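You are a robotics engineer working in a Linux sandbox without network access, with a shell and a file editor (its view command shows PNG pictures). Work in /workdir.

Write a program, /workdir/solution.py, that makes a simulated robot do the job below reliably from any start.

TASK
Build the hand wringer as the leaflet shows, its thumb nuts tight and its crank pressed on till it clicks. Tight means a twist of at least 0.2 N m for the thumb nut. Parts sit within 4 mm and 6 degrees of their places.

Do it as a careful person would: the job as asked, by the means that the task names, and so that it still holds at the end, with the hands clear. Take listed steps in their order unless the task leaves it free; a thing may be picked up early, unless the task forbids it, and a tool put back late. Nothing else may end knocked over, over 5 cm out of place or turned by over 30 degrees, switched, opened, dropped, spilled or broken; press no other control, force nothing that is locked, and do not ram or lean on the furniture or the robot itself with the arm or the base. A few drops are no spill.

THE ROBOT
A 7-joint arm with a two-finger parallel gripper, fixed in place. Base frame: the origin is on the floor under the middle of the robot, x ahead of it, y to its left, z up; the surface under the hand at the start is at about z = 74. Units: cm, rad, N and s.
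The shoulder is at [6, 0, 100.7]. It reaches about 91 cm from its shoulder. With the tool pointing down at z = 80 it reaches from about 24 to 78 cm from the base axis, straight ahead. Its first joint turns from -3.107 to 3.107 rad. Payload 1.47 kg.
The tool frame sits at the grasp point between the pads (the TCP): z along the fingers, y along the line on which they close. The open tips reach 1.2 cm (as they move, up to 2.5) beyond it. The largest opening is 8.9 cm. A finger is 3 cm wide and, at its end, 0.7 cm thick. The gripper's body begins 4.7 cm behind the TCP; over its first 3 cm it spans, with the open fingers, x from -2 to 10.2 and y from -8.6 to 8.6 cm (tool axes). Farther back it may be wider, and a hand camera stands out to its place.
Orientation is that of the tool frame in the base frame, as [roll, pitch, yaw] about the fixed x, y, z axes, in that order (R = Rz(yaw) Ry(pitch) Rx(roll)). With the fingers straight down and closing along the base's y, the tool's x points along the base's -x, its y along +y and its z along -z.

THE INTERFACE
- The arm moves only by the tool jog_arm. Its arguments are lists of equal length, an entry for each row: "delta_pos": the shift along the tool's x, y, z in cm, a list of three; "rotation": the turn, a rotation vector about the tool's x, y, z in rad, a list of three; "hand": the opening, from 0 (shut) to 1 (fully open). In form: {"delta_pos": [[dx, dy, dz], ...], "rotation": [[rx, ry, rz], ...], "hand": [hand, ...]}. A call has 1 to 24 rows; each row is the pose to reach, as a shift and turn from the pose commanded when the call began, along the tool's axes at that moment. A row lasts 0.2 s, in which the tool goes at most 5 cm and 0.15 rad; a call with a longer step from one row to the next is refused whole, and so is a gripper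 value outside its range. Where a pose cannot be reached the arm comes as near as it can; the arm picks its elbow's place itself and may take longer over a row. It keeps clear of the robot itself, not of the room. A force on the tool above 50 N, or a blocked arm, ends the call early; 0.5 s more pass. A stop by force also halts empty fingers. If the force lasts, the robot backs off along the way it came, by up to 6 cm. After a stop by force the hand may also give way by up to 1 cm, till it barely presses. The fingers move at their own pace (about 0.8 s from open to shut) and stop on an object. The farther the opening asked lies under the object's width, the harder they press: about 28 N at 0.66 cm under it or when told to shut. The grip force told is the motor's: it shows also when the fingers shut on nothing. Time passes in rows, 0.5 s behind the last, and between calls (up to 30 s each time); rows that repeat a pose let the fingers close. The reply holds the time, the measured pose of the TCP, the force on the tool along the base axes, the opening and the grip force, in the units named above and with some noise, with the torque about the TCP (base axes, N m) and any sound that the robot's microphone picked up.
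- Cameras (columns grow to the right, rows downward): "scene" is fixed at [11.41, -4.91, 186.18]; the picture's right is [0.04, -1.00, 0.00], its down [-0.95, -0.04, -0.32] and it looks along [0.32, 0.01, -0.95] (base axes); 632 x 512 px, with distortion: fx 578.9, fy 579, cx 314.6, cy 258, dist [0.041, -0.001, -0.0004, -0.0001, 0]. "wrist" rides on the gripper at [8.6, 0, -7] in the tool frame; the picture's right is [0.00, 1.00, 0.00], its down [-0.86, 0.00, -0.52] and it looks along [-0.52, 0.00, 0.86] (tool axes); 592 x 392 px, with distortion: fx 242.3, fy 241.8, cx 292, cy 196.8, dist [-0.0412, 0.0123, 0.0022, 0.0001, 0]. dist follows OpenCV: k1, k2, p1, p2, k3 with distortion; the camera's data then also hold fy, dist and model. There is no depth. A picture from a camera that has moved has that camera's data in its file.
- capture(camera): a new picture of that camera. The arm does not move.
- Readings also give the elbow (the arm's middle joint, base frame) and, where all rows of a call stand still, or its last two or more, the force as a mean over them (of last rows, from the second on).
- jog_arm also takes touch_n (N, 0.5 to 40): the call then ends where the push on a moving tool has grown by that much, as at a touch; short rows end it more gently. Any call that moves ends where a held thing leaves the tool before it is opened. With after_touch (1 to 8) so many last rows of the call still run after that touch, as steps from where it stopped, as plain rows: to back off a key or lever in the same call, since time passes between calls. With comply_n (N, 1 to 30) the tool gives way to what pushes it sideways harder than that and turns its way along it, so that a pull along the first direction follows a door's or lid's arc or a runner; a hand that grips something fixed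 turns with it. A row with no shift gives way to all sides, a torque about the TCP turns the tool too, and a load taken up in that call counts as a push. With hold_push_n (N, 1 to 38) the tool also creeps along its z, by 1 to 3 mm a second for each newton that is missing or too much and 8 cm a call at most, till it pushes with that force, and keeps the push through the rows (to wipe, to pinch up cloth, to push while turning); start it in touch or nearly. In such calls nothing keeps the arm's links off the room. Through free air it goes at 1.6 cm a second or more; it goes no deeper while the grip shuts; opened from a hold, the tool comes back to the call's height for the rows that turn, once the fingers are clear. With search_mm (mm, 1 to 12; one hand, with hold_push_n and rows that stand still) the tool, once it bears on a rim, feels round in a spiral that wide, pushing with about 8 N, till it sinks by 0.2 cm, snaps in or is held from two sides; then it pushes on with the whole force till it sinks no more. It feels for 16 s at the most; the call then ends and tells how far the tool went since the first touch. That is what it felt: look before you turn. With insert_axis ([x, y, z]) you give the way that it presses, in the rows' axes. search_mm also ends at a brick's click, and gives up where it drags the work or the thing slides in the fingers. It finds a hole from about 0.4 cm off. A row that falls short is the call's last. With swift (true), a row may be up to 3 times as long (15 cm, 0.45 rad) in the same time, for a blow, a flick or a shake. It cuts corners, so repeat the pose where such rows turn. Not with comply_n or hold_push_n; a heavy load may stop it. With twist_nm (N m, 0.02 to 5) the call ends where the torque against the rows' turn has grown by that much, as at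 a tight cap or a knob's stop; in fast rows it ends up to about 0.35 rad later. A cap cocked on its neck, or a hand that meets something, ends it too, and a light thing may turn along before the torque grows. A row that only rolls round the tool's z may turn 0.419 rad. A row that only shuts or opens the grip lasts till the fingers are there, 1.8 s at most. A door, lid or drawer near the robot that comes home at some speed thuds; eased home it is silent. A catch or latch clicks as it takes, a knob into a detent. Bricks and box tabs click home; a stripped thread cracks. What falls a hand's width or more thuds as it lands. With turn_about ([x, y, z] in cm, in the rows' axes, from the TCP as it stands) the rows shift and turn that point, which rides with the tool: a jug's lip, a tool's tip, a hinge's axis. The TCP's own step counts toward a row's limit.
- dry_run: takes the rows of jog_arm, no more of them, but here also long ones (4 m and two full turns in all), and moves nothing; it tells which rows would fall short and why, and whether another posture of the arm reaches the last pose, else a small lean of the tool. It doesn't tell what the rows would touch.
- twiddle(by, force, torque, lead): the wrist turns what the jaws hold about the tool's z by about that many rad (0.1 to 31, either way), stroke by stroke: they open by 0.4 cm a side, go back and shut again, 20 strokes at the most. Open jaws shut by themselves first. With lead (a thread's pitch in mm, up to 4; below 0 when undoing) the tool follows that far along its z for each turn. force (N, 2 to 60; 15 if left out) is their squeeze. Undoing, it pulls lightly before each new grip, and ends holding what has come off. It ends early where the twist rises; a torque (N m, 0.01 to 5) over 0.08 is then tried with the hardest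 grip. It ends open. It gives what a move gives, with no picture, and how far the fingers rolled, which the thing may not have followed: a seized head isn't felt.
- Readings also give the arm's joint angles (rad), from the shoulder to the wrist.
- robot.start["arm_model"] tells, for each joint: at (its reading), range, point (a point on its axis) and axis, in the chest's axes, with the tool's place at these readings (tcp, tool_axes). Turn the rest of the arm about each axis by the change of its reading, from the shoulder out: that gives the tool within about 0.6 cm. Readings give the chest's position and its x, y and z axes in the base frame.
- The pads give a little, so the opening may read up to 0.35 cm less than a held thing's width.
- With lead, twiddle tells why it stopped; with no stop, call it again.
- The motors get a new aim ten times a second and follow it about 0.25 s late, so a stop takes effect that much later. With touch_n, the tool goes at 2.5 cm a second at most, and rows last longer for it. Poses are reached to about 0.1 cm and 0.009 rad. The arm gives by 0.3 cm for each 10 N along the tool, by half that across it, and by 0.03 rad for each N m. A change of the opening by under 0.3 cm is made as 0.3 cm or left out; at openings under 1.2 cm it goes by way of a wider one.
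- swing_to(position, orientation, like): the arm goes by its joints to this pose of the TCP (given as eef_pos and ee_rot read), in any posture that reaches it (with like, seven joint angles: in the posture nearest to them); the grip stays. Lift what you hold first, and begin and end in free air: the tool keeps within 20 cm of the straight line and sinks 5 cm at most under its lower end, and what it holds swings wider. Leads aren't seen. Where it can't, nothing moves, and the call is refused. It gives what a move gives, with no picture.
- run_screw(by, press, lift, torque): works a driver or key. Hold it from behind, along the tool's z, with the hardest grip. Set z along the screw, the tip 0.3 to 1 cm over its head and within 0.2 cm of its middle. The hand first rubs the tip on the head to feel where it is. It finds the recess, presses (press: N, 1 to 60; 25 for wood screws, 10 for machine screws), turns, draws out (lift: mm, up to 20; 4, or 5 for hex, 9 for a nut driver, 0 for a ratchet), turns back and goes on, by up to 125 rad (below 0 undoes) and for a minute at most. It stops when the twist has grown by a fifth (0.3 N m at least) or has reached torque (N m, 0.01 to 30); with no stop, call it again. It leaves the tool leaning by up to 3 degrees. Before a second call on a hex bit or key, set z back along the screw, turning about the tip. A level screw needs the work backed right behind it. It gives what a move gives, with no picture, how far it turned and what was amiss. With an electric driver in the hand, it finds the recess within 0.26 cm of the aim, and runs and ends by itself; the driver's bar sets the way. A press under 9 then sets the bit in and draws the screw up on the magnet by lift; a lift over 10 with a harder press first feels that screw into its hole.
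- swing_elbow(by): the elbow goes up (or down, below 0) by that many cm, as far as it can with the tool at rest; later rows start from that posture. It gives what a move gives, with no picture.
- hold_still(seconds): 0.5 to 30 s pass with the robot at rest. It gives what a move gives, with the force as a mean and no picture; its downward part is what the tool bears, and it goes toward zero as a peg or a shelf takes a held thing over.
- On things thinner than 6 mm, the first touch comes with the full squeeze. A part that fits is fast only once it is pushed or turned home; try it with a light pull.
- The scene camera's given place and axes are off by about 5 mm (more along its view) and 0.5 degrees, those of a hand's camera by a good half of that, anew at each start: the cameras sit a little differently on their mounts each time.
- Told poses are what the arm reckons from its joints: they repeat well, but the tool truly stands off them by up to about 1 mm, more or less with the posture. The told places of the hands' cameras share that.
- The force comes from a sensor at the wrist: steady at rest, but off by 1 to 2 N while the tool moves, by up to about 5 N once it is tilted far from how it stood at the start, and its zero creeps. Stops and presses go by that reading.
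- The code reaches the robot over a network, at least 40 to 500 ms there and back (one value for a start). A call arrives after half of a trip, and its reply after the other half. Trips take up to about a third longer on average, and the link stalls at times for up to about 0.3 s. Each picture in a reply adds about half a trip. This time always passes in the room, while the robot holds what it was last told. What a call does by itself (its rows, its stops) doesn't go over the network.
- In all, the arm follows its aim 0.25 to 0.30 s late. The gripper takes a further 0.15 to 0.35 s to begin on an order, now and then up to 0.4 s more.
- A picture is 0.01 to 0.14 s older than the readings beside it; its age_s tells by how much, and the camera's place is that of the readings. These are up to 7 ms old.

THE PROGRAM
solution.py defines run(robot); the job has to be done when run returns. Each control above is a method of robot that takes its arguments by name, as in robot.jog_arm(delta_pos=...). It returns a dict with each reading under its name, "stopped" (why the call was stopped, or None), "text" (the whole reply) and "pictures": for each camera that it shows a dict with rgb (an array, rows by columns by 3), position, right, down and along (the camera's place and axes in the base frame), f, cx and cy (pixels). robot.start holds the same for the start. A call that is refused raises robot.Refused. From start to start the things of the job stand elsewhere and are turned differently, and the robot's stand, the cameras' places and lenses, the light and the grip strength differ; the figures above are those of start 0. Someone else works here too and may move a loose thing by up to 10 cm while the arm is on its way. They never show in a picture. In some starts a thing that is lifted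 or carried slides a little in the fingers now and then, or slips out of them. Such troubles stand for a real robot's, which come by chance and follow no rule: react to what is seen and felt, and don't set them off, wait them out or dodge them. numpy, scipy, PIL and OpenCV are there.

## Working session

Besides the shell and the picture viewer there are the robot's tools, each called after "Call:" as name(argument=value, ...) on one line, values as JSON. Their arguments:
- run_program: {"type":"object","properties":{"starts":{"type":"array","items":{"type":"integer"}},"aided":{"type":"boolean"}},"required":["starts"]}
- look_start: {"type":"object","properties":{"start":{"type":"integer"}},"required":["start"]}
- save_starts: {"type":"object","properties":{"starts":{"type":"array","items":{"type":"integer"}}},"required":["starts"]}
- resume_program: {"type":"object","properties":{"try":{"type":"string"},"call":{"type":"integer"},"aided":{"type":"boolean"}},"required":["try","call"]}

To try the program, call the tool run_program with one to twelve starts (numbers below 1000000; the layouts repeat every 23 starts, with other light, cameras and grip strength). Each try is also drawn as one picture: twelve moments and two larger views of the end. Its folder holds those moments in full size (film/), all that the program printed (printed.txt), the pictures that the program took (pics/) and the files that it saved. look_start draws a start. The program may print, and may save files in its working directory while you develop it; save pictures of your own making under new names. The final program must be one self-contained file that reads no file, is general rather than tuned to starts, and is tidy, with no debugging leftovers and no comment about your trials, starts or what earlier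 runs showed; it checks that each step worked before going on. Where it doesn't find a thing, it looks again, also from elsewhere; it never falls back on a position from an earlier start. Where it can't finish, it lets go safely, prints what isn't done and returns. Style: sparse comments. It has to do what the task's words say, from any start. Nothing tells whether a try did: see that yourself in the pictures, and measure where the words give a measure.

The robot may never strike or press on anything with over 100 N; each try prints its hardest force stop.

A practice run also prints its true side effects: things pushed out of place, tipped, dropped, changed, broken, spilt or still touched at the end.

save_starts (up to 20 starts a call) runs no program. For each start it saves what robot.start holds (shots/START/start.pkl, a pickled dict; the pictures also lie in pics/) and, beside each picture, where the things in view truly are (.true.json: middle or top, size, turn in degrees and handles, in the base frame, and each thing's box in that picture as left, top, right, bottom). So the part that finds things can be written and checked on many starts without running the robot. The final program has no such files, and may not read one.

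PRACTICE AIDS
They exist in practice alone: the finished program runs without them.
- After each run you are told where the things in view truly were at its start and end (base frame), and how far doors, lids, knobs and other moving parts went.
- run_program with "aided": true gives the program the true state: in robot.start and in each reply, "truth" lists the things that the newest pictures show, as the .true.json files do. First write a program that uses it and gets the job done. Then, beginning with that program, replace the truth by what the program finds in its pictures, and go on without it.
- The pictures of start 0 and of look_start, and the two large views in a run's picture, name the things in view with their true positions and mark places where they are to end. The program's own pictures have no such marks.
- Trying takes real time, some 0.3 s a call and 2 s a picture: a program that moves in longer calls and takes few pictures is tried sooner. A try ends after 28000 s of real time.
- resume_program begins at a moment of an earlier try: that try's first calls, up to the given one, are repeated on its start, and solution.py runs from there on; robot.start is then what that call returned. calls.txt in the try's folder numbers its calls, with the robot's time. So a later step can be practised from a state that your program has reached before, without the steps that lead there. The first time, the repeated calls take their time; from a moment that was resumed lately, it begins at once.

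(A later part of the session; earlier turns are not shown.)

```bash
cd /workdir; cat src/l_job.py
```

```text
# The nuts' pitch in mm, their twist in N m, and the angle from a rod's tip down to the bridge.
PITCH, TIGHT, RUN_DOWN = 1.25, 0.28, 36.5
LEAD = 0.1 * PITCH / (2 * math.pi)
NUDGES = 0.12 * np.array([(0, 0), (0, 0), (1, 0), (-1, 0), (0, 1), (0, -1)])


class Job:
    """The leaflet's steps, with their checks and the ways out of mishaps."""

    def __init__(self, robot):
        self.robot, self.world = robot, World()
        self.arm = Arm(robot, self.world)
        self.sight = Sight(robot, self.arm, self.world)
        self.planner = Planner(self.arm, self.world)
        self.origin, self.target, self.lost = None, None, None
        self.drags, self.troubles, self.holds = 0, 0, {}

    @property
    def bed(self):
        return self.world.of(BED)[0]

    def build(self):
        self.sight.survey()
        self.draw_bed()
        self.choose_end()
        while self.world.todo:
            kind, seat = self.world.todo[0]
            if kind is CRANK:
                self.check_nuts()
            self.step(kind, seat)
            self.world.tick()

    def draw_bed(self):
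        """Slides the bed a little nearer by its near rods, if the upright tool cannot reach over the far ones."""
        arm, bed = self.arm, self.bed
        inward = bed.T[:3, 0] * np.sign((arm.kin.shoulder - bed.middle) @ bed.T[:3, 0])
        R, tips = downward(heading(inward)), apply(bed.T, [(x, y, ROD_TOP) for x, y in RODS])
        T = pose(tips.mean(0) + ROD_X * inward - 2.5 * UP, R)
        if all(arm.kin.stretch(pose(p + 4.5 * UP, R)) is not None for p in tips) or not arm.get_to(moved(T, 8 * UP)):
            return
        if arm.line(T, step=0.5, touch_n=5):
            arm.grip(0)
            arm.line(moved(T, 4 * inward), step=0.25, rest=2, touch_n=35)
            arm.grip(OPEN)
            self.world.move_bed(moved(bed.T, inward * max(0.0, (arm.T - T)[:3, 3] @ inward - 0.3)))
        arm.line(moved(arm.aim, 8 * UP))
        self.sight.find_bed()

    def choose_end(self):
        """Turns the bed's axes so that the crank comes to the end where there is more room for it."""
        crank = Thing(CRANK, pose(R=CRANK.rests[0]))
        options = []
        for T in (self.bed.T, self.bed.T @ pose(R=rz(math.pi))):
            wringer = World()
            wringer.things = [Thing(BED, T)] + [Thing(kind, T @ seat) for kind, seat in STEPS[:-1]]
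            wringer.things += [t for t in self.world.things if t.kind in SCENERY]
            planner, hanging = Planner(self.arm, wringer), Thing(CRANK, T @ STEPS[-1][1])
            goals = planner.seat_goals(*STEPS[-1])
            puts = [(cost, planner.put(crank, grasp, width, goals))
                    for cost, grasp, width in grasps(crank) if suits(CRANK, grasp)]
            cost = min((cost + put.cost for cost, put in puts if put), default=20.0)
            options.append((cost + 3.0 * (planner.handle_grip(hanging) is None), T))
        self.world.move_bed(min(options, key=lambda option: option[0])[1])

    def step(self, kind, seat):
        """Brings one part to its seat, starting over after a mishap."""
        self.planner.snags, self.sight.searches, self.troubles, why = [], 0, 0, "it cannot be turned the right way"
        for _ in range(14):
            try:
                self.target = None
                self.recover(kind, seat)
                if self.fetch(kind, seat):
                    return
            except Lost as lost:
                self.lost, why = lost.thing, lost
            except Trouble as trouble:
                self.planner.snags += [] if self.target is None else [self.target]
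                self.troubles, why = self.troubles + 1, trouble
        raise Failure(why)

    def recover(self, kind, seat):
        """Empties the hand, and looks for a part that has been lost or, after several troubles, mistaken."""
        arm, world, lost = self.arm, self.world, self.lost
        if arm.load:
            self.lay_aside()
        if lost:
            self.lost = None
            world.things.remove(lost)
            world.fallen.update([lost.kind] * bool(self.bed.beyond(lost.middle[:2]) < 12))
            arm.line(moved(arm.aim, 4 * UP), step=1.0, rest=8)
            arm.grip(OPEN)
            self.sight.look_around(lost.kind, lost.middle)
            if len(world.of(lost.kind)) < lost.kind.count:
                self.sight.search(lost.kind)
        elif self.troubles >= 3:
            self.troubles = 0
            arm.grip(OPEN)
            self.sight.look_around(kind, apply(self.bed.T, seat[:3, 3]))
            self.sight.search(kind)

    def find(self, kind):
        """A loose part of this kind, freshly seen from close by."""
        def merit(thing):
            snags = sum(np.linalg.norm(T[:2, 3] - thing.middle[:2]) < 3 for T in self.planner.snags)
            return thing.score + 0.5 * (self.bed.beyond(thing.middle[:2]) < 0) - 0.3 * snags

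        for _ in range(12):
            guess = max((t for t in self.world.loose() if t.kind is kind), key=merit, default=None)
            self.arm.grip(OPEN)
            if guess is None:
                self.sight.search(kind)
                continue
            thing = self.sight.look(guess)
            if thing:
                return thing
            if len(self.world.of(kind)) < kind.count:
                self.sight.look_around(kind, guess.middle)
        raise Trouble(f"the {kind.name} was not found")

    def fetch(self, kind, seat):
        """Takes a part to its seat; False if it, or a neighbour, first had to be set down elsewhere."""
        planner, thing = self.planner, self.find(kind)
        self.target = thing.T
        drag = kind is PAN and self.drags < 3 and self.bed.beyond(thing.middle[:2]) > 0 and planner.drag(thing)
        if drag:
            self.drag(*drag)
            return False
        plan = planner.plan(thing, planner.seat_goals(kind, seat), fitting=True)
        if self.adopt(thing, seat, plan):
            return True
        if plan:
            self.pick(thing, plan[0])
            self.mount(seat, plan[1])
            return True
        gaps = {t: t.distance(apply(thing.T, kind.skin)).min() for t in self.world.loose() if t is not thing}
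        options = []
        for mover in [thing] + sorted((t for t in gaps if gaps[t] < 4), key=gaps.get):
            plan = planner.relocation(mover)
            if plan:
                options.append((plan[0].cost + 4 * (mover is not thing and mover.kind.radius > 8), mover, *plan))
                if options[-1][0] < 5:
                    break
        if not options:
            raise Trouble(f"the {kind.name} cannot be gripped")
        _, mover, take, put = min(options, key=lambda option: option[0])
        self.pick(mover, take)
        self.set_down(put)
        planner.snags.append(self.target)
        return False

    def adopt(self, thing, seat, plan):
        """Takes a part that has fallen into its seat as fitted, and screws down a nut that has stayed on its rod."""
        kind, T = thing.kind, self.bed.T @ seat
        height = np.clip((thing.T - T)[2, 3], 0, ROD_TOP - seat[2, 3]) * (kind is NUT)
        places = [V for V in variants(kind, T) if fits(thing.T, moved(V, height * UP), 0.25 if kind is NUT else 0.1)]
        if not places or kind is CRANK or (kind in (NUT, BRIDGE) and not plan):
            return False
        thing.seat, thing.T, self.holds[thing] = inv(self.bed.T) @ places[0], places[0], plan and plan[0]
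        if kind is NUT:
            self.screw_down(thing, max(0.0, RUN_DOWN - height / LEAD), reached=False)
        return True

    def drag(self, T, shift):
        """Slides the pan from inside, away from what leaves no room for a finger beside it."""
        arm = self.arm
        self.drags += 1
        arm.travel(moved(T, 6 * UP))
        arm.grip(0)
        if arm.line(T, step=0.5, touch_n=4):
            arm.line(moved(T, shift), step=0.3, rest=1, touch_n=6)
            arm.line(moved(arm.aim, -1.2 * unit(shift)))
        arm.line(moved(arm.aim, 6 * UP))

    def pick(self, thing, take):
        arm, name = self.arm, thing.kind.name
        T = self.target = thing.T @ take.grasp
        rise = UP * clear_of(thing, T, take.width)
        arm.grip(take.opening)
        arm.travel(moved(T, rise))
        if not self.sight.confirm(thing):
            raise Trouble(f"the {name} has been moved")
        T = thing.T @ take.grasp
        if arm.line(moved(T, 0.6 * UP), step=1.0, touch_n=5):
            arm.line(T, step=0.2, rest=1, touch_n=5)
        if arm.T[2, 3] < T[2, 3] + 0.25:
            arm.grip(0)
        if arm.opening or abs(arm.width - take.width) > 0.35:
            arm.grip(take.opening)
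            arm.line(moved(T, rise), step=1.5)
            raise Trouble(f"the {name} was not gripped")
        off = inv(T) @ arm.T
        arm.load, arm.grasp = thing, take.grasp @ pose(off[:3, 3] * [1, 0, 1], ry(rotvec(off[:3, :3])[1]))
        self.origin = thing.T
        self.sight.memorise()
        arm.line(moved(arm.aim, rise), step=1.5)

    def set_down(self, put):
        arm = self.arm
        self.target = put.goal @ arm.grasp
        arm.travel(moved(self.target, 4 * UP))
        self.sight.check_load(self.sight.snap())
        T = put.goal @ arm.grasp
        arm.line(moved(T, 4 * UP))
        if arm.line(moved(T, UP), step=0.5, touch_n=4):
            arm.line(moved(T, UP * (put.drop - 0.1)), step=0.15, touch_n=4)
        arm.release(put.opening)
        arm.line(moved(arm.aim, 6 * UP))

    def lay_aside(self):
        """Puts the held part down in the open; a long one goes back where it came from."""
        arm = self.arm
        goals = self.planner.rest_goals(arm.load)
        if arm.load.kind.radius > 8:
            goals.append(Goal(-2.0, self.origin, (0, 0.4), upward(4)))
        put = self.planner.put(arm.load, arm.grasp, arm.width, goals)
        if not put:
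            raise Trouble(f"there is no place to put the {arm.load.kind.name} down")
        self.set_down(put)

    def revise(self, seat, bearing):
        """The way to its seat for the part as it is now held; if it can be, with this bearing in the bed's axes."""
        arm, goals = self.arm, self.planner.seat_goals(self.arm.load.kind, seat)
        same = min(goals, key=lambda goal: apart(goal.pose, self.bed.T @ bearing)[1])
        put = functools.partial(self.planner.put, arm.load, arm.grasp, arm.width)
        return put([same]) or put(goals)

    def line_up(self, seat, put, offset):
        """Measures the held part and the bed from `offset` off the seat; gives the way to put it there."""
        arm, load, searched = self.arm, self.arm.load, False
        put = self.revise(seat, inv(self.bed.T) @ put.goal) or put
        for _ in range(4):
            self.target = put.goal @ arm.grasp
            arm.travel(moved(self.target, self.bed.T[:3, :3] @ offset))
            bearing, view = inv(self.bed.T) @ put.goal, self.sight.snap()
            known = self.sight.check_load(view)
            if not self.sight.track_bed([view]) and not searched:
                self.sight.find_bed()
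                searched = True
            put = self.revise(seat, bearing)
            if not known or not put or (load.kind is NUT and not centred(arm.grasp, 0.45)):
                raise Trouble(f"the {load.kind.name} has slid in the fingers")
            far, angle = apart(moved(put.goal @ arm.grasp, self.bed.T[:3, :3] @ offset), arm.T)
            if far < 0.5 and angle < 0.05:
                return put
        raise Trouble(f"the {load.kind.name} cannot be lined up")

    def mount(self, seat, put):
        """Fits the held part at its seat, aiming a little differently after each miss."""
        arm, thing = self.arm, self.arm.load
        kind, rise = thing.kind, rise_for(thing.kind, seat)
        offset, across = (np.array([STAND_OFF, 0, 0]), [1, 2]) if kind is CRANK else (rise * UP, [0, 1])
        fit = {CRANK: self.press_on, NUT: self.start_thread}.get(kind, self.lower)
        for shift in NUDGES:
            put = self.line_up(seat, put, offset)
            T = moved(put.goal @ arm.grasp, self.bed.T[:3, across] @ shift)
            if fit(T, seat, put.drop) and self.finish(seat, put):
                return
            back = self.bed.T[:3, :3] @ offset
            arm.line(moved(arm.aim, back * (1 - (arm.aim - T)[:3, 3] @ back / (back @ back))), step=1.0)
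        raise Trouble(f"the {kind.name} does not go on")

    def finish(self, seat, put):
        """Lets the fitted part go and checks it; if it sits badly, takes it up again and gives False."""
        arm, thing = self.arm, self.arm.load
        kind, self.holds[thing] = thing.kind, Take(0.0, arm.grasp, arm.width, put.opening)
        arm.release(put.opening)
        thing.seat = seat if kind is CRANK else inv(self.bed.T) @ put.goal
        thing.T = self.bed.T @ thing.seat
        if kind is NUT:
            self.screw_down(thing)
            return True
        arm.line(moved(arm.aim, unit(put.away) * max(6.0, np.linalg.norm(put.away))), step=2.0)
        if kind is CRANK:
            self.hang(thing)
            return True
        seen = self.sight.check_seat(thing)
        if seen and fits(seen.T, thing.T):
            return True
        thing.seat = None
        if not seen:
            raise Lost(thing)
        thing.T = seen.T
        self.pick(thing, self.holds[thing])
        return False

    def lower(self, T, seat, drop):
        """Lowers the held part to `drop` over the tool pose T, following where it is pushed aside."""
        arm, kind, meet = self.arm, self.arm.load.kind, ROD_TOP - seat[2, 3]
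        # Blocks that come down on a roller's shaft keep outward, off its shoulder.
        outward = 0.1 * np.sign(seat[0, 3]) * self.bed.T[:3, 0] * (kind in (WOOD, PRESSURE))
        legs, push = [(1.0, 1.0, outward), (-0.3, 0.12, outward)], 6
        if kind in THREADED:
            legs, push = [(meet + 0.4, 0.3, 0), (meet - 0.7, 0.12, 0)] + legs, 9
        drift = np.zeros(3)
        for tries in range(5):
            if tries:
                self.wiggle(arm.load.middle, 0.3 if kind is BRIDGE else 0.2)
            for height, step, aside in legs:
                goal = moved(T, UP * max(height, drop or height) + aside + drift)
                if (arm.aim - goal)[2, 3] > 0.05 and not arm.line(goal, step=step, rest=1, touch_n=push):
                    break
            left, push = (arm.T - T)[2, 3], 6
            drift += (arm.T - arm.aim)[:3, 3] * [1, 1, 0]
            if left < drop + (0.15 if kind is BRIDGE and tries < 3 else 0.35) or np.linalg.norm(drift) > 0.5:
                break
        # A part that is well onto its rods may be left to fall the last bit.
        return left < drop + 0.35 or (kind in THREADED and left < min(drop + 0.9, meet - 1.6))

    def wiggle(self, centre, depth):
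        """Lets a part that has caught on an edge sink by `depth` while it is moved to and fro in all directions."""
        arm, middle, poses = self.arm, pose(centre), []
        for i in range(46):
            shift = 0.25 * math.sin(0.7 * i) * flat(0.27 * i) + UP * (0.05 - (depth + 0.05) * i / 45)
            poses.append(middle @ pose(shift, rz(0.008 * math.sin(0.42 * i))) @ inv(middle) @ arm.T)
        arm.rows(poses)

    def start_thread(self, T, seat, _):
        """Sets the held nut on its rod's tip and gives it a quarter turn; False if it does not get there."""
        arm, meet = self.arm, ROD_TOP - seat[2, 3]
        axis = pose((T @ inv(arm.grasp))[:3, 3])
        if not arm.line(moved(T, UP * (meet + 0.4)), rest=2, touch_n=5):
            return False
        if arm.line(moved(T, UP * (meet - 0.6)), step=0.06, touch_n=3):
            return False
        arm.rows([axis @ pose(-UP * LEAD * a, rz(-a)) @ inv(axis) @ arm.aim for a in np.arange(0.1, 1.55, 0.1)])
        arm.line(moved(arm.aim, -0.2 * UP), step=0.05, touch_n=3)
        return True

    def screw_down(self, nut, turned=0.0, reached=True):
        """Runs a started nut down to its seat, till it is both felt to be tight and seen to be down."""
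        arm = self.arm
        for tries in range(4):
            if (tries or not reached) and not self.reach_nut(nut, turned):
                self.let_be(nut)
                continue
            tight, turned = self.tighten(nut, turned)
            early = tight and turned < 0.7 * RUN_DOWN and tries < 2
            if early:
                arm.twiddle(-3, torque=3 * TIGHT, lead=-PITCH)
                turned -= abs(arm.reply["fingers rolled"])
            self.let_be(nut)
            seen = self.sight.check_seat(nut)
            if early:
                self.settle_bridge()
            elif tight and (not seen or (seen.T - nut.T)[2, 3] < 0.5):
                return
            elif not seen:
                raise Lost(nut)
        raise Failure("a thumb nut does not come tight")

    def over(self, nut, turned):
        """The upright tool pose for turning a nut that has been run down by this angle."""
        left = LEAD * max(0.0, RUN_DOWN - turned)
        facing = heading(-(nut.T @ self.holds[nut].grasp)[:3, 0])
        return pose(nut.T[:3, 3] + UP * (left + 0.7 + tip(2.6)), downward(facing))

    def reach_nut(self, nut, turned):
        """Brings the open fingers round a nut that is on its rod; False if they do not get there."""
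        self.arm.grip(self.holds[nut].opening)
        if not any(self.arm.get_to(moved(self.over(nut, turned), rise * UP)) for rise in (3.0, 1.3)):
            return False
        self.sight.track_bed([self.sight.snap()])
        return self.arm.line(self.over(nut, turned), step=0.4, touch_n=5)

    def let_be(self, thing):
        """Opens the fingers from a fitted part and lifts them clear."""
        self.arm.grip(self.holds[thing].opening)
        self.arm.line(moved(self.arm.aim, 6 * UP), step=2.0)

    def tighten(self, nut, turned):
        """Turns on the nut between the fingers; gives whether the twist rose to TIGHT, and the angle reached."""
        arm = self.arm
        arm.line(self.over(nut, turned))
        for _ in range(4):
            arm.twiddle(31, torque=TIGHT, lead=PITCH)
            turned += arm.reply["fingers rolled"]
            if "rose to the torque" in arm.stopped or "on nothing" in arm.stopped:
                break
            arm.line(moved(arm.aim, UP * (self.over(nut, turned) - arm.aim)[2, 3]), rest=1, touch_n=5)
        return "rose to the torque" in arm.stopped, turned

    def settle_bridge(self):
        """Takes the bridge by its rib and works it down, in case it has caught on a rod's shoulder."""
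        arm, bridge = self.arm, self.world.fitted(BRIDGE)[0]
        T = moved(bridge.T @ self.holds[bridge].grasp, 0.3 * UP)
        arm.grip(self.holds[bridge].opening)
        if arm.get_to(moved(T, 6 * UP)) and arm.line(T, step=0.5, touch_n=5):
            arm.grip(0)
            for _ in range(2):
                self.wiggle(bridge.middle, 0.3)
        self.let_be(bridge)

    def check_nuts(self):
        """Tries all the nuts once more, since each may have been eased by the next."""
        for nut in sorted(self.world.fitted(NUT), key=lambda nut: nut.seat[0, 3]):
            if not (self.reach_nut(nut, RUN_DOWN) and self.tighten(nut, RUN_DOWN)[0]):
                print("A thumb nut was not found tight when it was tried again.")
            self.let_be(nut)

    def press_on(self, T, *_):
        """Pushes the held crank onto the stub, feeling for it if need be; True at the click."""
        arm, out = self.arm, self.bed.T[:3, 0]
        arm.line(moved(T, 1.6 * out), rest=2)
        idle = arm.force @ out
        arm.line(T, step=0.08, touch_n=3)
        if not arm.clicked and (arm.T - T)[:3, 3] @ out > 0.4:
            arm.rows([arm.aim] * 3, hold_push_n=14, search_mm=5, insert_axis=(-out @ arm.aim[:3, :3]).tolist())
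        while not arm.clicked and arm.force @ out - idle < 20 and (arm.aim - T)[:3, 3] @ out > -1.8:
            if not arm.line(moved(arm.aim, -0.2 * out), rest=3):
                break
        clicked = arm.clicked
        arm.line(moved(arm.T, 0.03 * out))
        return clicked

    def hang(self, crank):
        """Closes the fingers on the crank's handle, which shows that it is on and makes it hang straight."""
        arm, T = self.arm, self.planner.handle_grip(crank)
        arm.grip(7.3)
        if T is None or not arm.get_to(moved(T, 8 * UP)):
            return
        if arm.line(T, step=0.5, touch_n=4):
            arm.grip(0)
        felt = arm.width > 1.0
        arm.grip(max(3.5, arm.opening))
        arm.line(moved(T, 8 * UP), step=1.0)
        if not felt:
            raise Lost(crank)

    def leave(self):
        """Lets go of whatever is still held and lifts the hand clear."""
        arm = self.arm
        with contextlib.suppress(Trouble):
            if arm.load:
                self.lay_aside()
        with contextlib.suppress(Trouble):
            if arm.load:
                arm.line(moved(arm.aim, UP * (TABLE - arm.aim[2, 3])), step=0.5, touch_n=4)
        arm.release(max(arm.opening, arm.width + 1.4 * (arm.opening == 0)))
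        G, _ = arm.gate(arm.aim, TABLE + ROD_TOP + 12)
        arm.line(moved(arm.aim, 8 * UP) if G is None else G)


def run(robot):
    job = Job(robot)
    try:
        job.build()
    except (Trouble, Failure, robot.Refused) as why:
        print(f"Not done ({why}): " + ", ".join(kind.name for kind, _ in job.world.todo))
    job.leave()
```

```bash
cd /workdir; cat src/a_base.py src/c_shape.py src/d_kinds.py
```

```text
"""Builds the hand wringer as its leaflet shows.

The parts are found by fitting models of their edges to the hand camera's pictures. Each is gripped (and set down
and gripped anew if it lies badly), measured in the fingers, fitted by feel and checked before the next is fetched.
Lengths are in cm, and poses are 4 x 4 matrices in the base frame unless said otherwise.
"""
import collections
import contextlib
import copy
import functools
import itertools
import math

import cv2
import numpy as np
from scipy import ndimage
from scipy.spatial.transform import Rotation

UP = np.array([0.0, 0.0, 1.0])
TABLE, BOARD, BED_TOP = 74.0, 0.9, 2.1
ROD_X, ROD_Y, ROD_TOP, COLLAR = 11.5, 3.0, 17.05, 15.1
OPEN = 8.88
CAMERA = np.array([8.625, 0.0, -7.0])
CAMERA_TILT = 0.5434


class Trouble(Exception):
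    """An attempt did not work."""


class Failure(Exception):
    """A step cannot be done."""


def unit(v):
    v = np.asarray(v, float)
    return v / (np.linalg.norm(v, axis=-1, keepdims=True) + 1e-12)


def wrap(a, period=2 * math.pi):
    return (a + period / 2) % period - period / 2


def turn(w):
    return cv2.Rodrigues(np.asarray(w, float))[0]


def rotvec(R):
    return Rotation.from_matrix(R).as_rotvec()


def rx(a):
    return turn([a, 0, 0])


def ry(a):
    return turn([0, a, 0])


def rz(a):
    return turn([0, 0, a])


def pose(p=(0, 0, 0), R=None):
    T = np.eye(4)
    T[:3, 3] = p
    if R is not None:
        T[:3, :3] = R
    return T


def inv(T):
    return pose(-T[:3, :3].T @ T[:3, 3], T[:3, :3].T)


def apply(T, X):
    return np.asarray(X, float) @ T[:3, :3].T + T[:3, 3]


def moved(T, d):
    return pose(T[:3, 3] + d, T[:3, :3])


def between(A, B, f):
    return pose(A[:3, 3] + f * (B[:3, 3] - A[:3, 3]), A[:3, :3] @ turn(f * rotvec(A[:3, :3].T @ B[:3, :3])))


def apart(A, B):
    return np.linalg.norm(A[:3, 3] - B[:3, 3]), np.linalg.norm(rotvec(A[:3, :3].T @ B[:3, :3]))


def heading(v):
    return math.atan2(v[1], v[0])


def flat(a):
    return np.array([math.cos(a), math.sin(a), 0.0])


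def downward(yaw, lean=0.0):
    """Tool axes with the camera facing `yaw` and the fingers leaning that way by `lean`."""
    return rz(yaw) @ ry(-lean) @ np.diag([-1.0, 1.0, -1.0])


LENS = pose(CAMERA, ry(-CAMERA_TILT) @ rz(math.pi / 2))


class Shape:
    """A part's edges, round outlines and solids, in its own axes."""

    def __init__(self, step=0.3):
        self.step = step
        self.points, self.tangents = np.zeros((0, 3)), np.zeros((0, 3))
        self.cones, self.boxes, self.rounds = [], [], []

    def add(self, points, tangents):
        self.points = np.vstack([self.points, points])
        self.tangents = np.vstack([self.tangents, np.broadcast_to(tangents, points.shape)])

    def fractions(self, length):
        n = max(2, int(length / self.step + 0.37))
        return ((np.arange(n) + 0.7) / (n + 0.4))[:, None]

    def line(self, a, b):
        a, b = np.array(a, float), np.array(b, float)
        self.add(a + (b - a) * self.fractions(np.linalg.norm(b - a)), unit(b - a))

    def ring(self, centre, axis, radius, start=0.0, sweep=2 * math.pi, n=24):
        u, v = np.eye(3)[(axis + 1) % 3], np.eye(3)[(axis + 2) % 3]
        a = (start + sweep * (np.arange(n) + 0.5) / n)[:, None]
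        self.add(centre + radius * (np.cos(a) * u + np.sin(a) * v), np.cos(a) * v - np.sin(a) * u)

    def outline(self, corners, z):
        for a, b in zip(corners, corners[1:] + corners[:1]):
            self.line((*a, z), (*b, z))

    def prism(self, corners, lo, hi):
        self.outline(corners, lo)
        self.outline(corners, hi)
        for c in corners:
            self.line((*c, lo), (*c, hi))

    def box(self, lo, hi):
        self.boxes.append((np.array(lo, float), np.array(hi, float)))

    def rod(self, centre, axis, lo, hi, radius, end_radius=None, rings=(0, 1)):
        ends = [np.array(centre, float) + np.eye(3)[axis] * t for t in (lo, hi)]
        radii = (radius, end_radius or radius)
        f = self.fractions(hi - lo)
        self.cones.append((ends[0] + (ends[1] - ends[0]) * f, axis, radii[0] + (radii[1] - radii[0]) * f))
        self.rounds.append((np.array(centre, float), axis, lo, hi, sum(radii) / 2))
        for i in rings:
            self.ring(ends[i], axis, radii[i], n=24 if radius > 0.6 else 12)

    def edges(self, eye):
        """Points and tangents of all edges, with the outlines of round solids as seen from `eye`."""
        points, tangents = [self.points], [self.tangents]
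        for spine, axis, radius in self.cones:
            a = np.eye(3)[axis]
            d = (eye - spine[0]) * (1 - a)
            s = np.minimum(radius / (np.linalg.norm(d) + 1e-9), 1.0)
            d = unit(d)
            side = np.cross(a, d)
            for sign in (-1, 1):
                points.append(spine + radius * (s * d + sign * np.sqrt(1 - s * s) * side))
                tangents.append(np.broadcast_to(a, spine.shape))
        return np.vstack(points), np.vstack(tangents)

    def entry(self, X, D, grow=0.0):
        """The least t >= 0 at which each ray X + t D is inside a solid; inf if it never is."""
        D = np.where(np.abs(D) < 1e-9, 1e-9, D)
        X = np.broadcast_to(X, D.shape)
        best = np.full(len(D), np.inf)
        for lo, hi in self.boxes:
            g = np.maximum(grow, (lo - hi) * 0.45)
            a, b = (lo - g - X) / D, (hi + g - X) / D
            near, far = np.maximum(np.minimum(a, b).max(1), 0), np.maximum(a, b).min(1)
            best = np.where(near < far, np.minimum(best, near), best)
        for centre, axis, lo, hi, radius in self.rounds:
            Y = X - centre
            i, j = (axis + 1) % 3, (axis + 2) % 3
            A = D[:, i] ** 2 + D[:, j] ** 2
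            B = D[:, i] * Y[:, i] + D[:, j] * Y[:, j]
            root = np.sqrt(np.maximum(B * B - A * (Y[:, i] ** 2 + Y[:, j] ** 2 - (radius + grow) ** 2), 0))
            a, b = (lo - grow - Y[:, axis]) / D[:, axis], (hi + grow - Y[:, axis]) / D[:, axis]
            near = np.maximum(np.maximum(np.minimum(a, b), (-B - root) / A), 0)
            far = np.minimum(np.maximum(a, b), (-B + root) / A)
            best = np.where(near < far, np.minimum(best, near), best)
        return best

    def distance(self, X):
        """Distance of points from the solids, negative inside."""
        best = np.full(len(X), np.inf)
        for lo, hi in self.boxes:
            d = np.maximum(lo - X, X - hi)
            best = np.minimum(best, np.linalg.norm(np.maximum(d, 0), axis=1) + np.minimum(d.max(1), 0))
        for centre, axis, lo, hi, radius in self.rounds:
            Y = X - centre
            a = np.maximum(lo - Y[:, axis], Y[:, axis] - hi)
            r = np.hypot(Y[:, (axis + 1) % 3], Y[:, (axis + 2) % 3]) - radius
            best = np.minimum(best, np.hypot(np.maximum(a, 0), np.maximum(r, 0)) + np.minimum(np.maximum(a, r), 0))
        return best


def rectangle(x, y):
    return [(-x, -y), (x, -y), (x, y), (-x, y)]


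# The closing direction (None: any across the part's axis), the width, where the fingertips may go
# (spots on the part, with shifts across the fingers and along them), and the extra cost of a makeshift grip.
Grip = collections.namedtuple("Grip", "across width spots sideways deeper cost", defaults=((0.0,), (0.0,), 0.0))


class Kind(Shape):
    """A kind of part: its shape, colours, ways of lying, like turns and places to grip."""

    def __init__(self, name, count, colours, step, axis=None):
        super().__init__(step)
        self.name, self.count, self.colours, self.axis = name, count, colours.split(), axis
        self.rests, self.twins, self.grips = [np.eye(3)], [np.eye(3), rz(math.pi)], []
        self.lookalike, self.marks, self.berth = None, None, 0.0

    def hull(self):
        points = [np.array(list(itertools.product(*zip(lo, hi)))) for lo, hi in self.boxes]
        rims = Shape()
        for centre, axis, lo, hi, radius in self.rounds:
            for t in (lo, hi):
                rims.ring(centre + np.eye(3)[axis] * t, axis, radius, start=-math.pi / 16, n=16)
        return np.vstack(points + [rims.points])

    def middle(self):
        return (self.hull.min(0) + self.hull.max(0)) / 2

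    def radius(self):
        return np.linalg.norm(self.hull - self.middle, axis=1).max()

    def skin(self):
        return np.vstack([self.hull, self.edges(np.array([70.0, 80.0, 90.0]))[0][::3]])

    def marrow(self):
        X = self.middle + np.ptp(self.hull, axis=0) * (np.random.default_rng(0).random((1500, 3)) - 0.5)
        return X[self.distance(X) < -0.18][:120]

    def resting(self, R, xy, level):
        """The pose with axes R whose middle is over xy and whose lowest point is at `level`."""
        return pose([*(np.asarray(xy[:2]) - (R @ self.middle)[:2]), level - (self.hull @ R[2]).min()], R)


def make_bed():
    k = Kind("bed", 1, "green", 0.6)
    k.box((-14.5, -6.5, 0), (14.5, 6.5, 2.0))
    k.outline(rectangle(14.43, 6.45), 2.0)
    k.outline(rectangle(9.37, 3.17), 2.36)
    k.outline(rectangle(9.11, 2.91), 2.36)
    for x, y in rectangle(ROD_X, ROD_Y):
        k.rod((x, y, 0), 2, 2.0, ROD_TOP, 0.4, rings=(1,))
    return k


def make_pan():
    k = Kind("drip pan", 1, "pale", 0.5)
    k.box((-8.98, -2.82, 0), (8.98, 2.82, 1.52))
    k.outline(rectangle(8.98, 2.79), 0)
    k.outline(rectangle(8.98, 2.79), 1.52)
    k.outline(rectangle(8.7, 2.58), 1.52)
    k.grips = [Grip(1, 5.6, [(0, 0, 0.7)], (0.0, 1.5))]
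    return k


def make_block(name, colour, height, grooves):
    k = Kind(name, 2, colour, 0.3)
    k.box((-1.08, -4.15, 0), (1.08, 4.15, height))
    k.prism(rectangle(1.08, 4.17), 0, height)
    for z, side in itertools.product((0, height), (-1, 1)):
        k.ring((0, side * ROD_Y, z), 2, 0.44, n=12)
        if z in grooves:
            k.line((-1.08, side * 0.56, z), (1.08, side * 0.56, z))
    for z, x in itertools.product(grooves, (-1.08, 1.08)):
        k.ring((x, 0, z), 0, 0.56, math.pi * (z > 0), math.pi, n=6)
    k.rests += [ry(math.pi / 2), rx(math.pi / 2)]
    depths = sorted({round(z, 1) for z in (height - 0.7, height - 1.3, height / 2, 0.7)})
    k.grips = [Grip(0, 2.2, [(0, y, z) for y in (0, -1.3, 1.3, -2.6, 2.6) for z in depths]),
               Grip(1, 8.25, [(0, 0, z) for z in depths], (0.0, -0.7, 0.7), (0.0, 0.6), cost=1.0)]
    return k


def make_pedestal():
    k = make_block("pedestal block", "green", 4.93, [4.93])
    k.rests.append(ry(math.pi))
    k.lookalike, k.marks = pose((0, 0, 4.93), ry(math.pi)), Kind("notch", 1, "green", 0.3)
    for x in (-1.08, 1.08):
        k.marks.ring((x, 0, 4.93), 0, 0.56, math.pi + 0.35, math.pi - 0.7, n=12)
    k.marks.boxes = k.boxes
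    return k


def make_wood():
    k = make_block("wooden block", "brown", 4.03, [0, 4.03])
    k.twins += [rx(math.pi), ry(math.pi)]
    return k


def make_pressure():
    k = make_block("pressure block", "red", 1.72, [0])
    k.box((-1.03, -1.27, 1.03), (1.03, 1.27, 3.51))
    k.prism(rectangle(1.03, 1.25), 1.72, 3.51)
    k.rests.append(ry(math.pi))
    k.grips.append(Grip(0, 2.15, [(0, 0, 2.3)]))
    return k


def make_roller(name, colour, end):
    k = Kind(name, 1, colour, 0.5, axis=0)
    k.rod((0, 0, 0), 0, -9.68, 9.68, 2.0)
    k.rod((0, 0, 0), 0, -10.15, 10.15, 0.8, rings=())
    k.rod((0, 0, 0), 0, -12.87, end, 0.5)
    k.grips = [Grip(None, 4.0, [(0, 0, 0)], (1.5, 0.0), (1.0,))]
    return k


def make_drive():
    k = make_roller("drive roller", "pale", 16.2)
    k.rod((0, 0, 0), 0, 14.28, COLLAR, 0.85)
    k.twins, k.lookalike = [np.eye(3)], pose(R=rz(math.pi))
    return k


def make_idle():
    return make_roller("idle roller", "tan", 12.87)


def make_bridge():
    k = Kind("bridge", 1, "red", 0.4)
    half = [(10.4, -1.5), (10.4, -4.18), (12.6, -4.18), (12.6, 4.18), (10.4, 4.18), (10.4, 1.5)]
    k.prism(half + [(-x, -y) for x, y in half], 0.08, 0.76)
    k.prism(rectangle(7.42, 0.65), 0.76, 2.52)
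    k.box((-12.6, -1.5, 0), (12.6, 1.5, 0.8))
    k.box((10.4, -4.2, 0), (12.6, 4.2, 0.8))
    k.box((-12.6, -4.2, 0), (-10.4, 4.2, 0.8))
    k.box((-7.5, -0.7, 0), (7.5, 0.7, 2.6))
    for x, y in rectangle(ROD_X, ROD_Y):
        k.ring((x, y, 0.76), 2, 0.45, n=12)
    k.grips = [Grip(1, 1.4, [(0, 0, z) for z in (1.1, 1.5, 1.9, 2.2)])]
    return k


def make_spring():
    k = Kind("spring", 4, "black", 0.2, axis=2)
    k.rod((0, 0, 0), 2, 0, 2.25, 0.72)
    k.rests.append(ry(math.pi / 2))
    k.twins = [np.eye(3), rx(math.pi)]
    k.grips = [Grip(across, width, [(0, 0, 1.15)], (0.0, -0.5, 0.5, -1.0, 1.0), (0.0, 0.45))
               for across, width in ((None, 1.5), (2, 2.3))]
    return k


def make_nut():
    k = Kind("thumb nut", 4, "brass", 0.2, axis=2)
    k.rod((0, 0, 0), 2, 0.43, 1.54, 1.28)
    k.rod((0, 0, 0), 2, 0, 0.43, 0.84, rings=(0,))
    for z in (0, 1.54):
        k.ring((0, 0, z), 2, 0.38, n=12)
    k.rests += [ry(math.pi / 2), ry(math.pi)]
    k.grips = [Grip(None, 2.6, [(0, 0, 1.0)], (0.0, -0.5, 0.5, -1.0, 1.0), (0.0, 0.45))]
    k.twins, k.lookalike = [np.eye(3)], pose((0, 0, 1.54), ry(math.pi))
    return k


def make_crank():
    k = Kind("crank", 1, "red brown", 0.25)
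    k.rod((0, 0, 0), 0, 0, 1.83, 1.06)
    k.ring((0, 0, 0), 0, 0.61, n=12)
    k.box((0.85, -1.0, -4.6), (1.56, 1.0, 0))
    for x, y in itertools.product((0.85, 1.56), (-1.0, 1.0)):
        k.line((x, y, -0.9), (x, y, -3.9))
    k.rod((0, 0, -4.6), 0, 0.85, 1.56, 1.03)
    k.rod((0, 0, -4.6), 0, 1.7, 3.0, 0.75, 0.88, rings=())
    k.rod((0, 0, -4.6), 0, 3.0, 4.5, 0.88, 1.0, rings=())
    k.rod((0, 0, -4.6), 0, 4.5, 6.0, 1.0, 1.05, rings=())
    k.rod((0, 0, -4.6), 0, 6.0, 6.47, 0.86, rings=(1,))
    k.rests = [rx(math.pi / 2), rx(-math.pi / 2), ry(-1.386)]
    k.grips = [Grip(2, 6.7, [(x, 0, -2.27) for x in (1.4, 1.8, 2.2)], deeper=(0.67,)),
               Grip(0, 5.63, [(3.655, 0, -4.6)], deeper=(0.67, -0.05))]
    k.twins = [np.eye(3)]
    return k


def make_leaflet():
    k = Kind("leaflet", 1, "pale", 0.8)
    k.box((0, -21, 0), (0.4, 21, 29.7))
    for y, z in ((-21, 0.2), (21, 29.7)):
        k.line((0, -21, z), (0, 21, z))
        k.line((0, y, 0), (0, y, 29.7))
    k.rests, k.twins, k.berth = [ry(math.pi / 6)], [np.eye(3)], 1.0
    return k


def make_fingers():
    """The outline of the open fingers, in the tool's axes."""
    k = Kind("fingers", 1, "black", 0.1)
    k.box((-2, -5, -8), (3, 5, -4.7))
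    for side in (-1, 1):
        k.line((1.56, side * 4.7, 1.01), (1.56, side * 5.1, 1.01))
        k.line((1.1, side * 4.39, 0.97), (-1.1, side * 4.39, 0.97))
        k.line((-1.3, side * 4.39, 0.8), (-1.3, side * 4.39, -1.2))
        k.line((1.56, side * 5.15, 1.0), (1.56, side * 5.15, 0.0))
    return k


def make_board(name, half_width, pegs=(), chocks=()):
    k = Kind(name, 1, "wood", 0.8)
    k.box((-17, -half_width, 0), (17, half_width, BOARD))
    k.outline(rectangle(17, half_width), BOARD)
    for y in pegs:
        k.rod((2.5, y, 0), 2, BOARD, BOARD + 1.0, 0.25, rings=(1,))
        k.twins, k.lookalike = [np.eye(3)], pose(R=rz(math.pi))
    studs = [(2.5, y) for y in pegs] + [corner for x in (6, 8) for y in chocks for corner in rectangle(x, y)]
    k.studs = np.array([(x, y, BOARD + 0.4) for x, y in studs])
    return k


BED, PAN, BRIDGE, CRANK, LEAFLET = make_bed(), make_pan(), make_bridge(), make_crank(), make_leaflet()
PEDESTAL, WOOD, PRESSURE = make_pedestal(), make_wood(), make_pressure()
DRIVE, IDLE, SPRING, NUT = make_drive(), make_idle(), make_spring(), make_nut()
FINGERS = make_fingers()
BOARDS = [make_board("roller board", 15, chocks=(3, 6, 10, 13)),
          make_board("parts board", 13, pegs=(-8.7, -2.9, 2.9, 8.7))]
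SCENERY = [LEAFLET] + BOARDS
LONG, SHORT = [BRIDGE, DRIVE, IDLE, PAN], [PEDESTAL, WOOD, PRESSURE, CRANK, NUT, SPRING]
PARTS, THREADED = LONG + SHORT, [PEDESTAL, WOOD, PRESSURE, SPRING, BRIDGE]
ENDS, AXLE = (-ROD_X, ROD_X), 7.1
RODS = ((-ROD_X, -ROD_Y), (ROD_X, ROD_Y), (-ROD_X, ROD_Y), (ROD_X, -ROD_Y))
# The leaflet's steps: each part with its seat in the bed's axes.
STEPS = [(kind, pose(place)) for kind, places in (
    (PAN, [(0, 0, BED_TOP)]),
    (PEDESTAL, [(x, 0, BED_TOP) for x in ENDS]),
    (DRIVE, [(0, 0, AXLE)]),
    (WOOD, [(x, 0, AXLE) for x in ENDS]),
    (IDLE, [(0, 0, 11.2)]),
    (PRESSURE, [(x, 0, 11.2) for x in ENDS]),
    (SPRING, [(x, y, 13.0) for x, y in RODS]),
    (BRIDGE, [(0, 0, 15.4)]),
    (NUT, [(x, y, 16.2) for x, y in RODS]),
    (CRANK, [(COLLAR, 0, AXLE)])) for place in places]


class Thing:
    """Something of a kind at pose T; a fitted part also has its seat in the bed's axes."""

    def __init__(self, kind, T):
        self.kind, self.T = kind, T
        self.score, self.evidence, self.seat = 0.0, 0.0, None

    @property
    def middle(self):
        return apply(self.T, self.kind.middle)

    def distance(self, X):
        return self.kind.distance(apply(inv(self.T), X))

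    def beyond(self, xy):
        """How far points lie outside the footprint of a board or the bed."""
        return (np.abs((xy - self.T[:2, 3]) @ self.T[:2, :2]) - self.kind.boxes[0][1][:2]).max(-1)

    def entry(self, X, D, grow=0.0):
        back = inv(self.T)
        return self.kind.entry(apply(back, X), D @ back[:3, :3].T, grow)

    def clashes(self, other):
        if np.linalg.norm(self.middle - other.middle) > self.kind.radius + other.kind.radius:
            return False
        pairs = [(apply(a.T, a.kind.marrow), b) for a, b in ((self, other), (other, self))]
        inside = np.vstack([X[b.distance(X) < -0.15] for X, b in pairs])
        # The bed's rods pass through the parts.
        return bool((inside[:, 2] < (TABLE + BED_TOP if BED in (self.kind, other.kind) else np.inf)).any())
```

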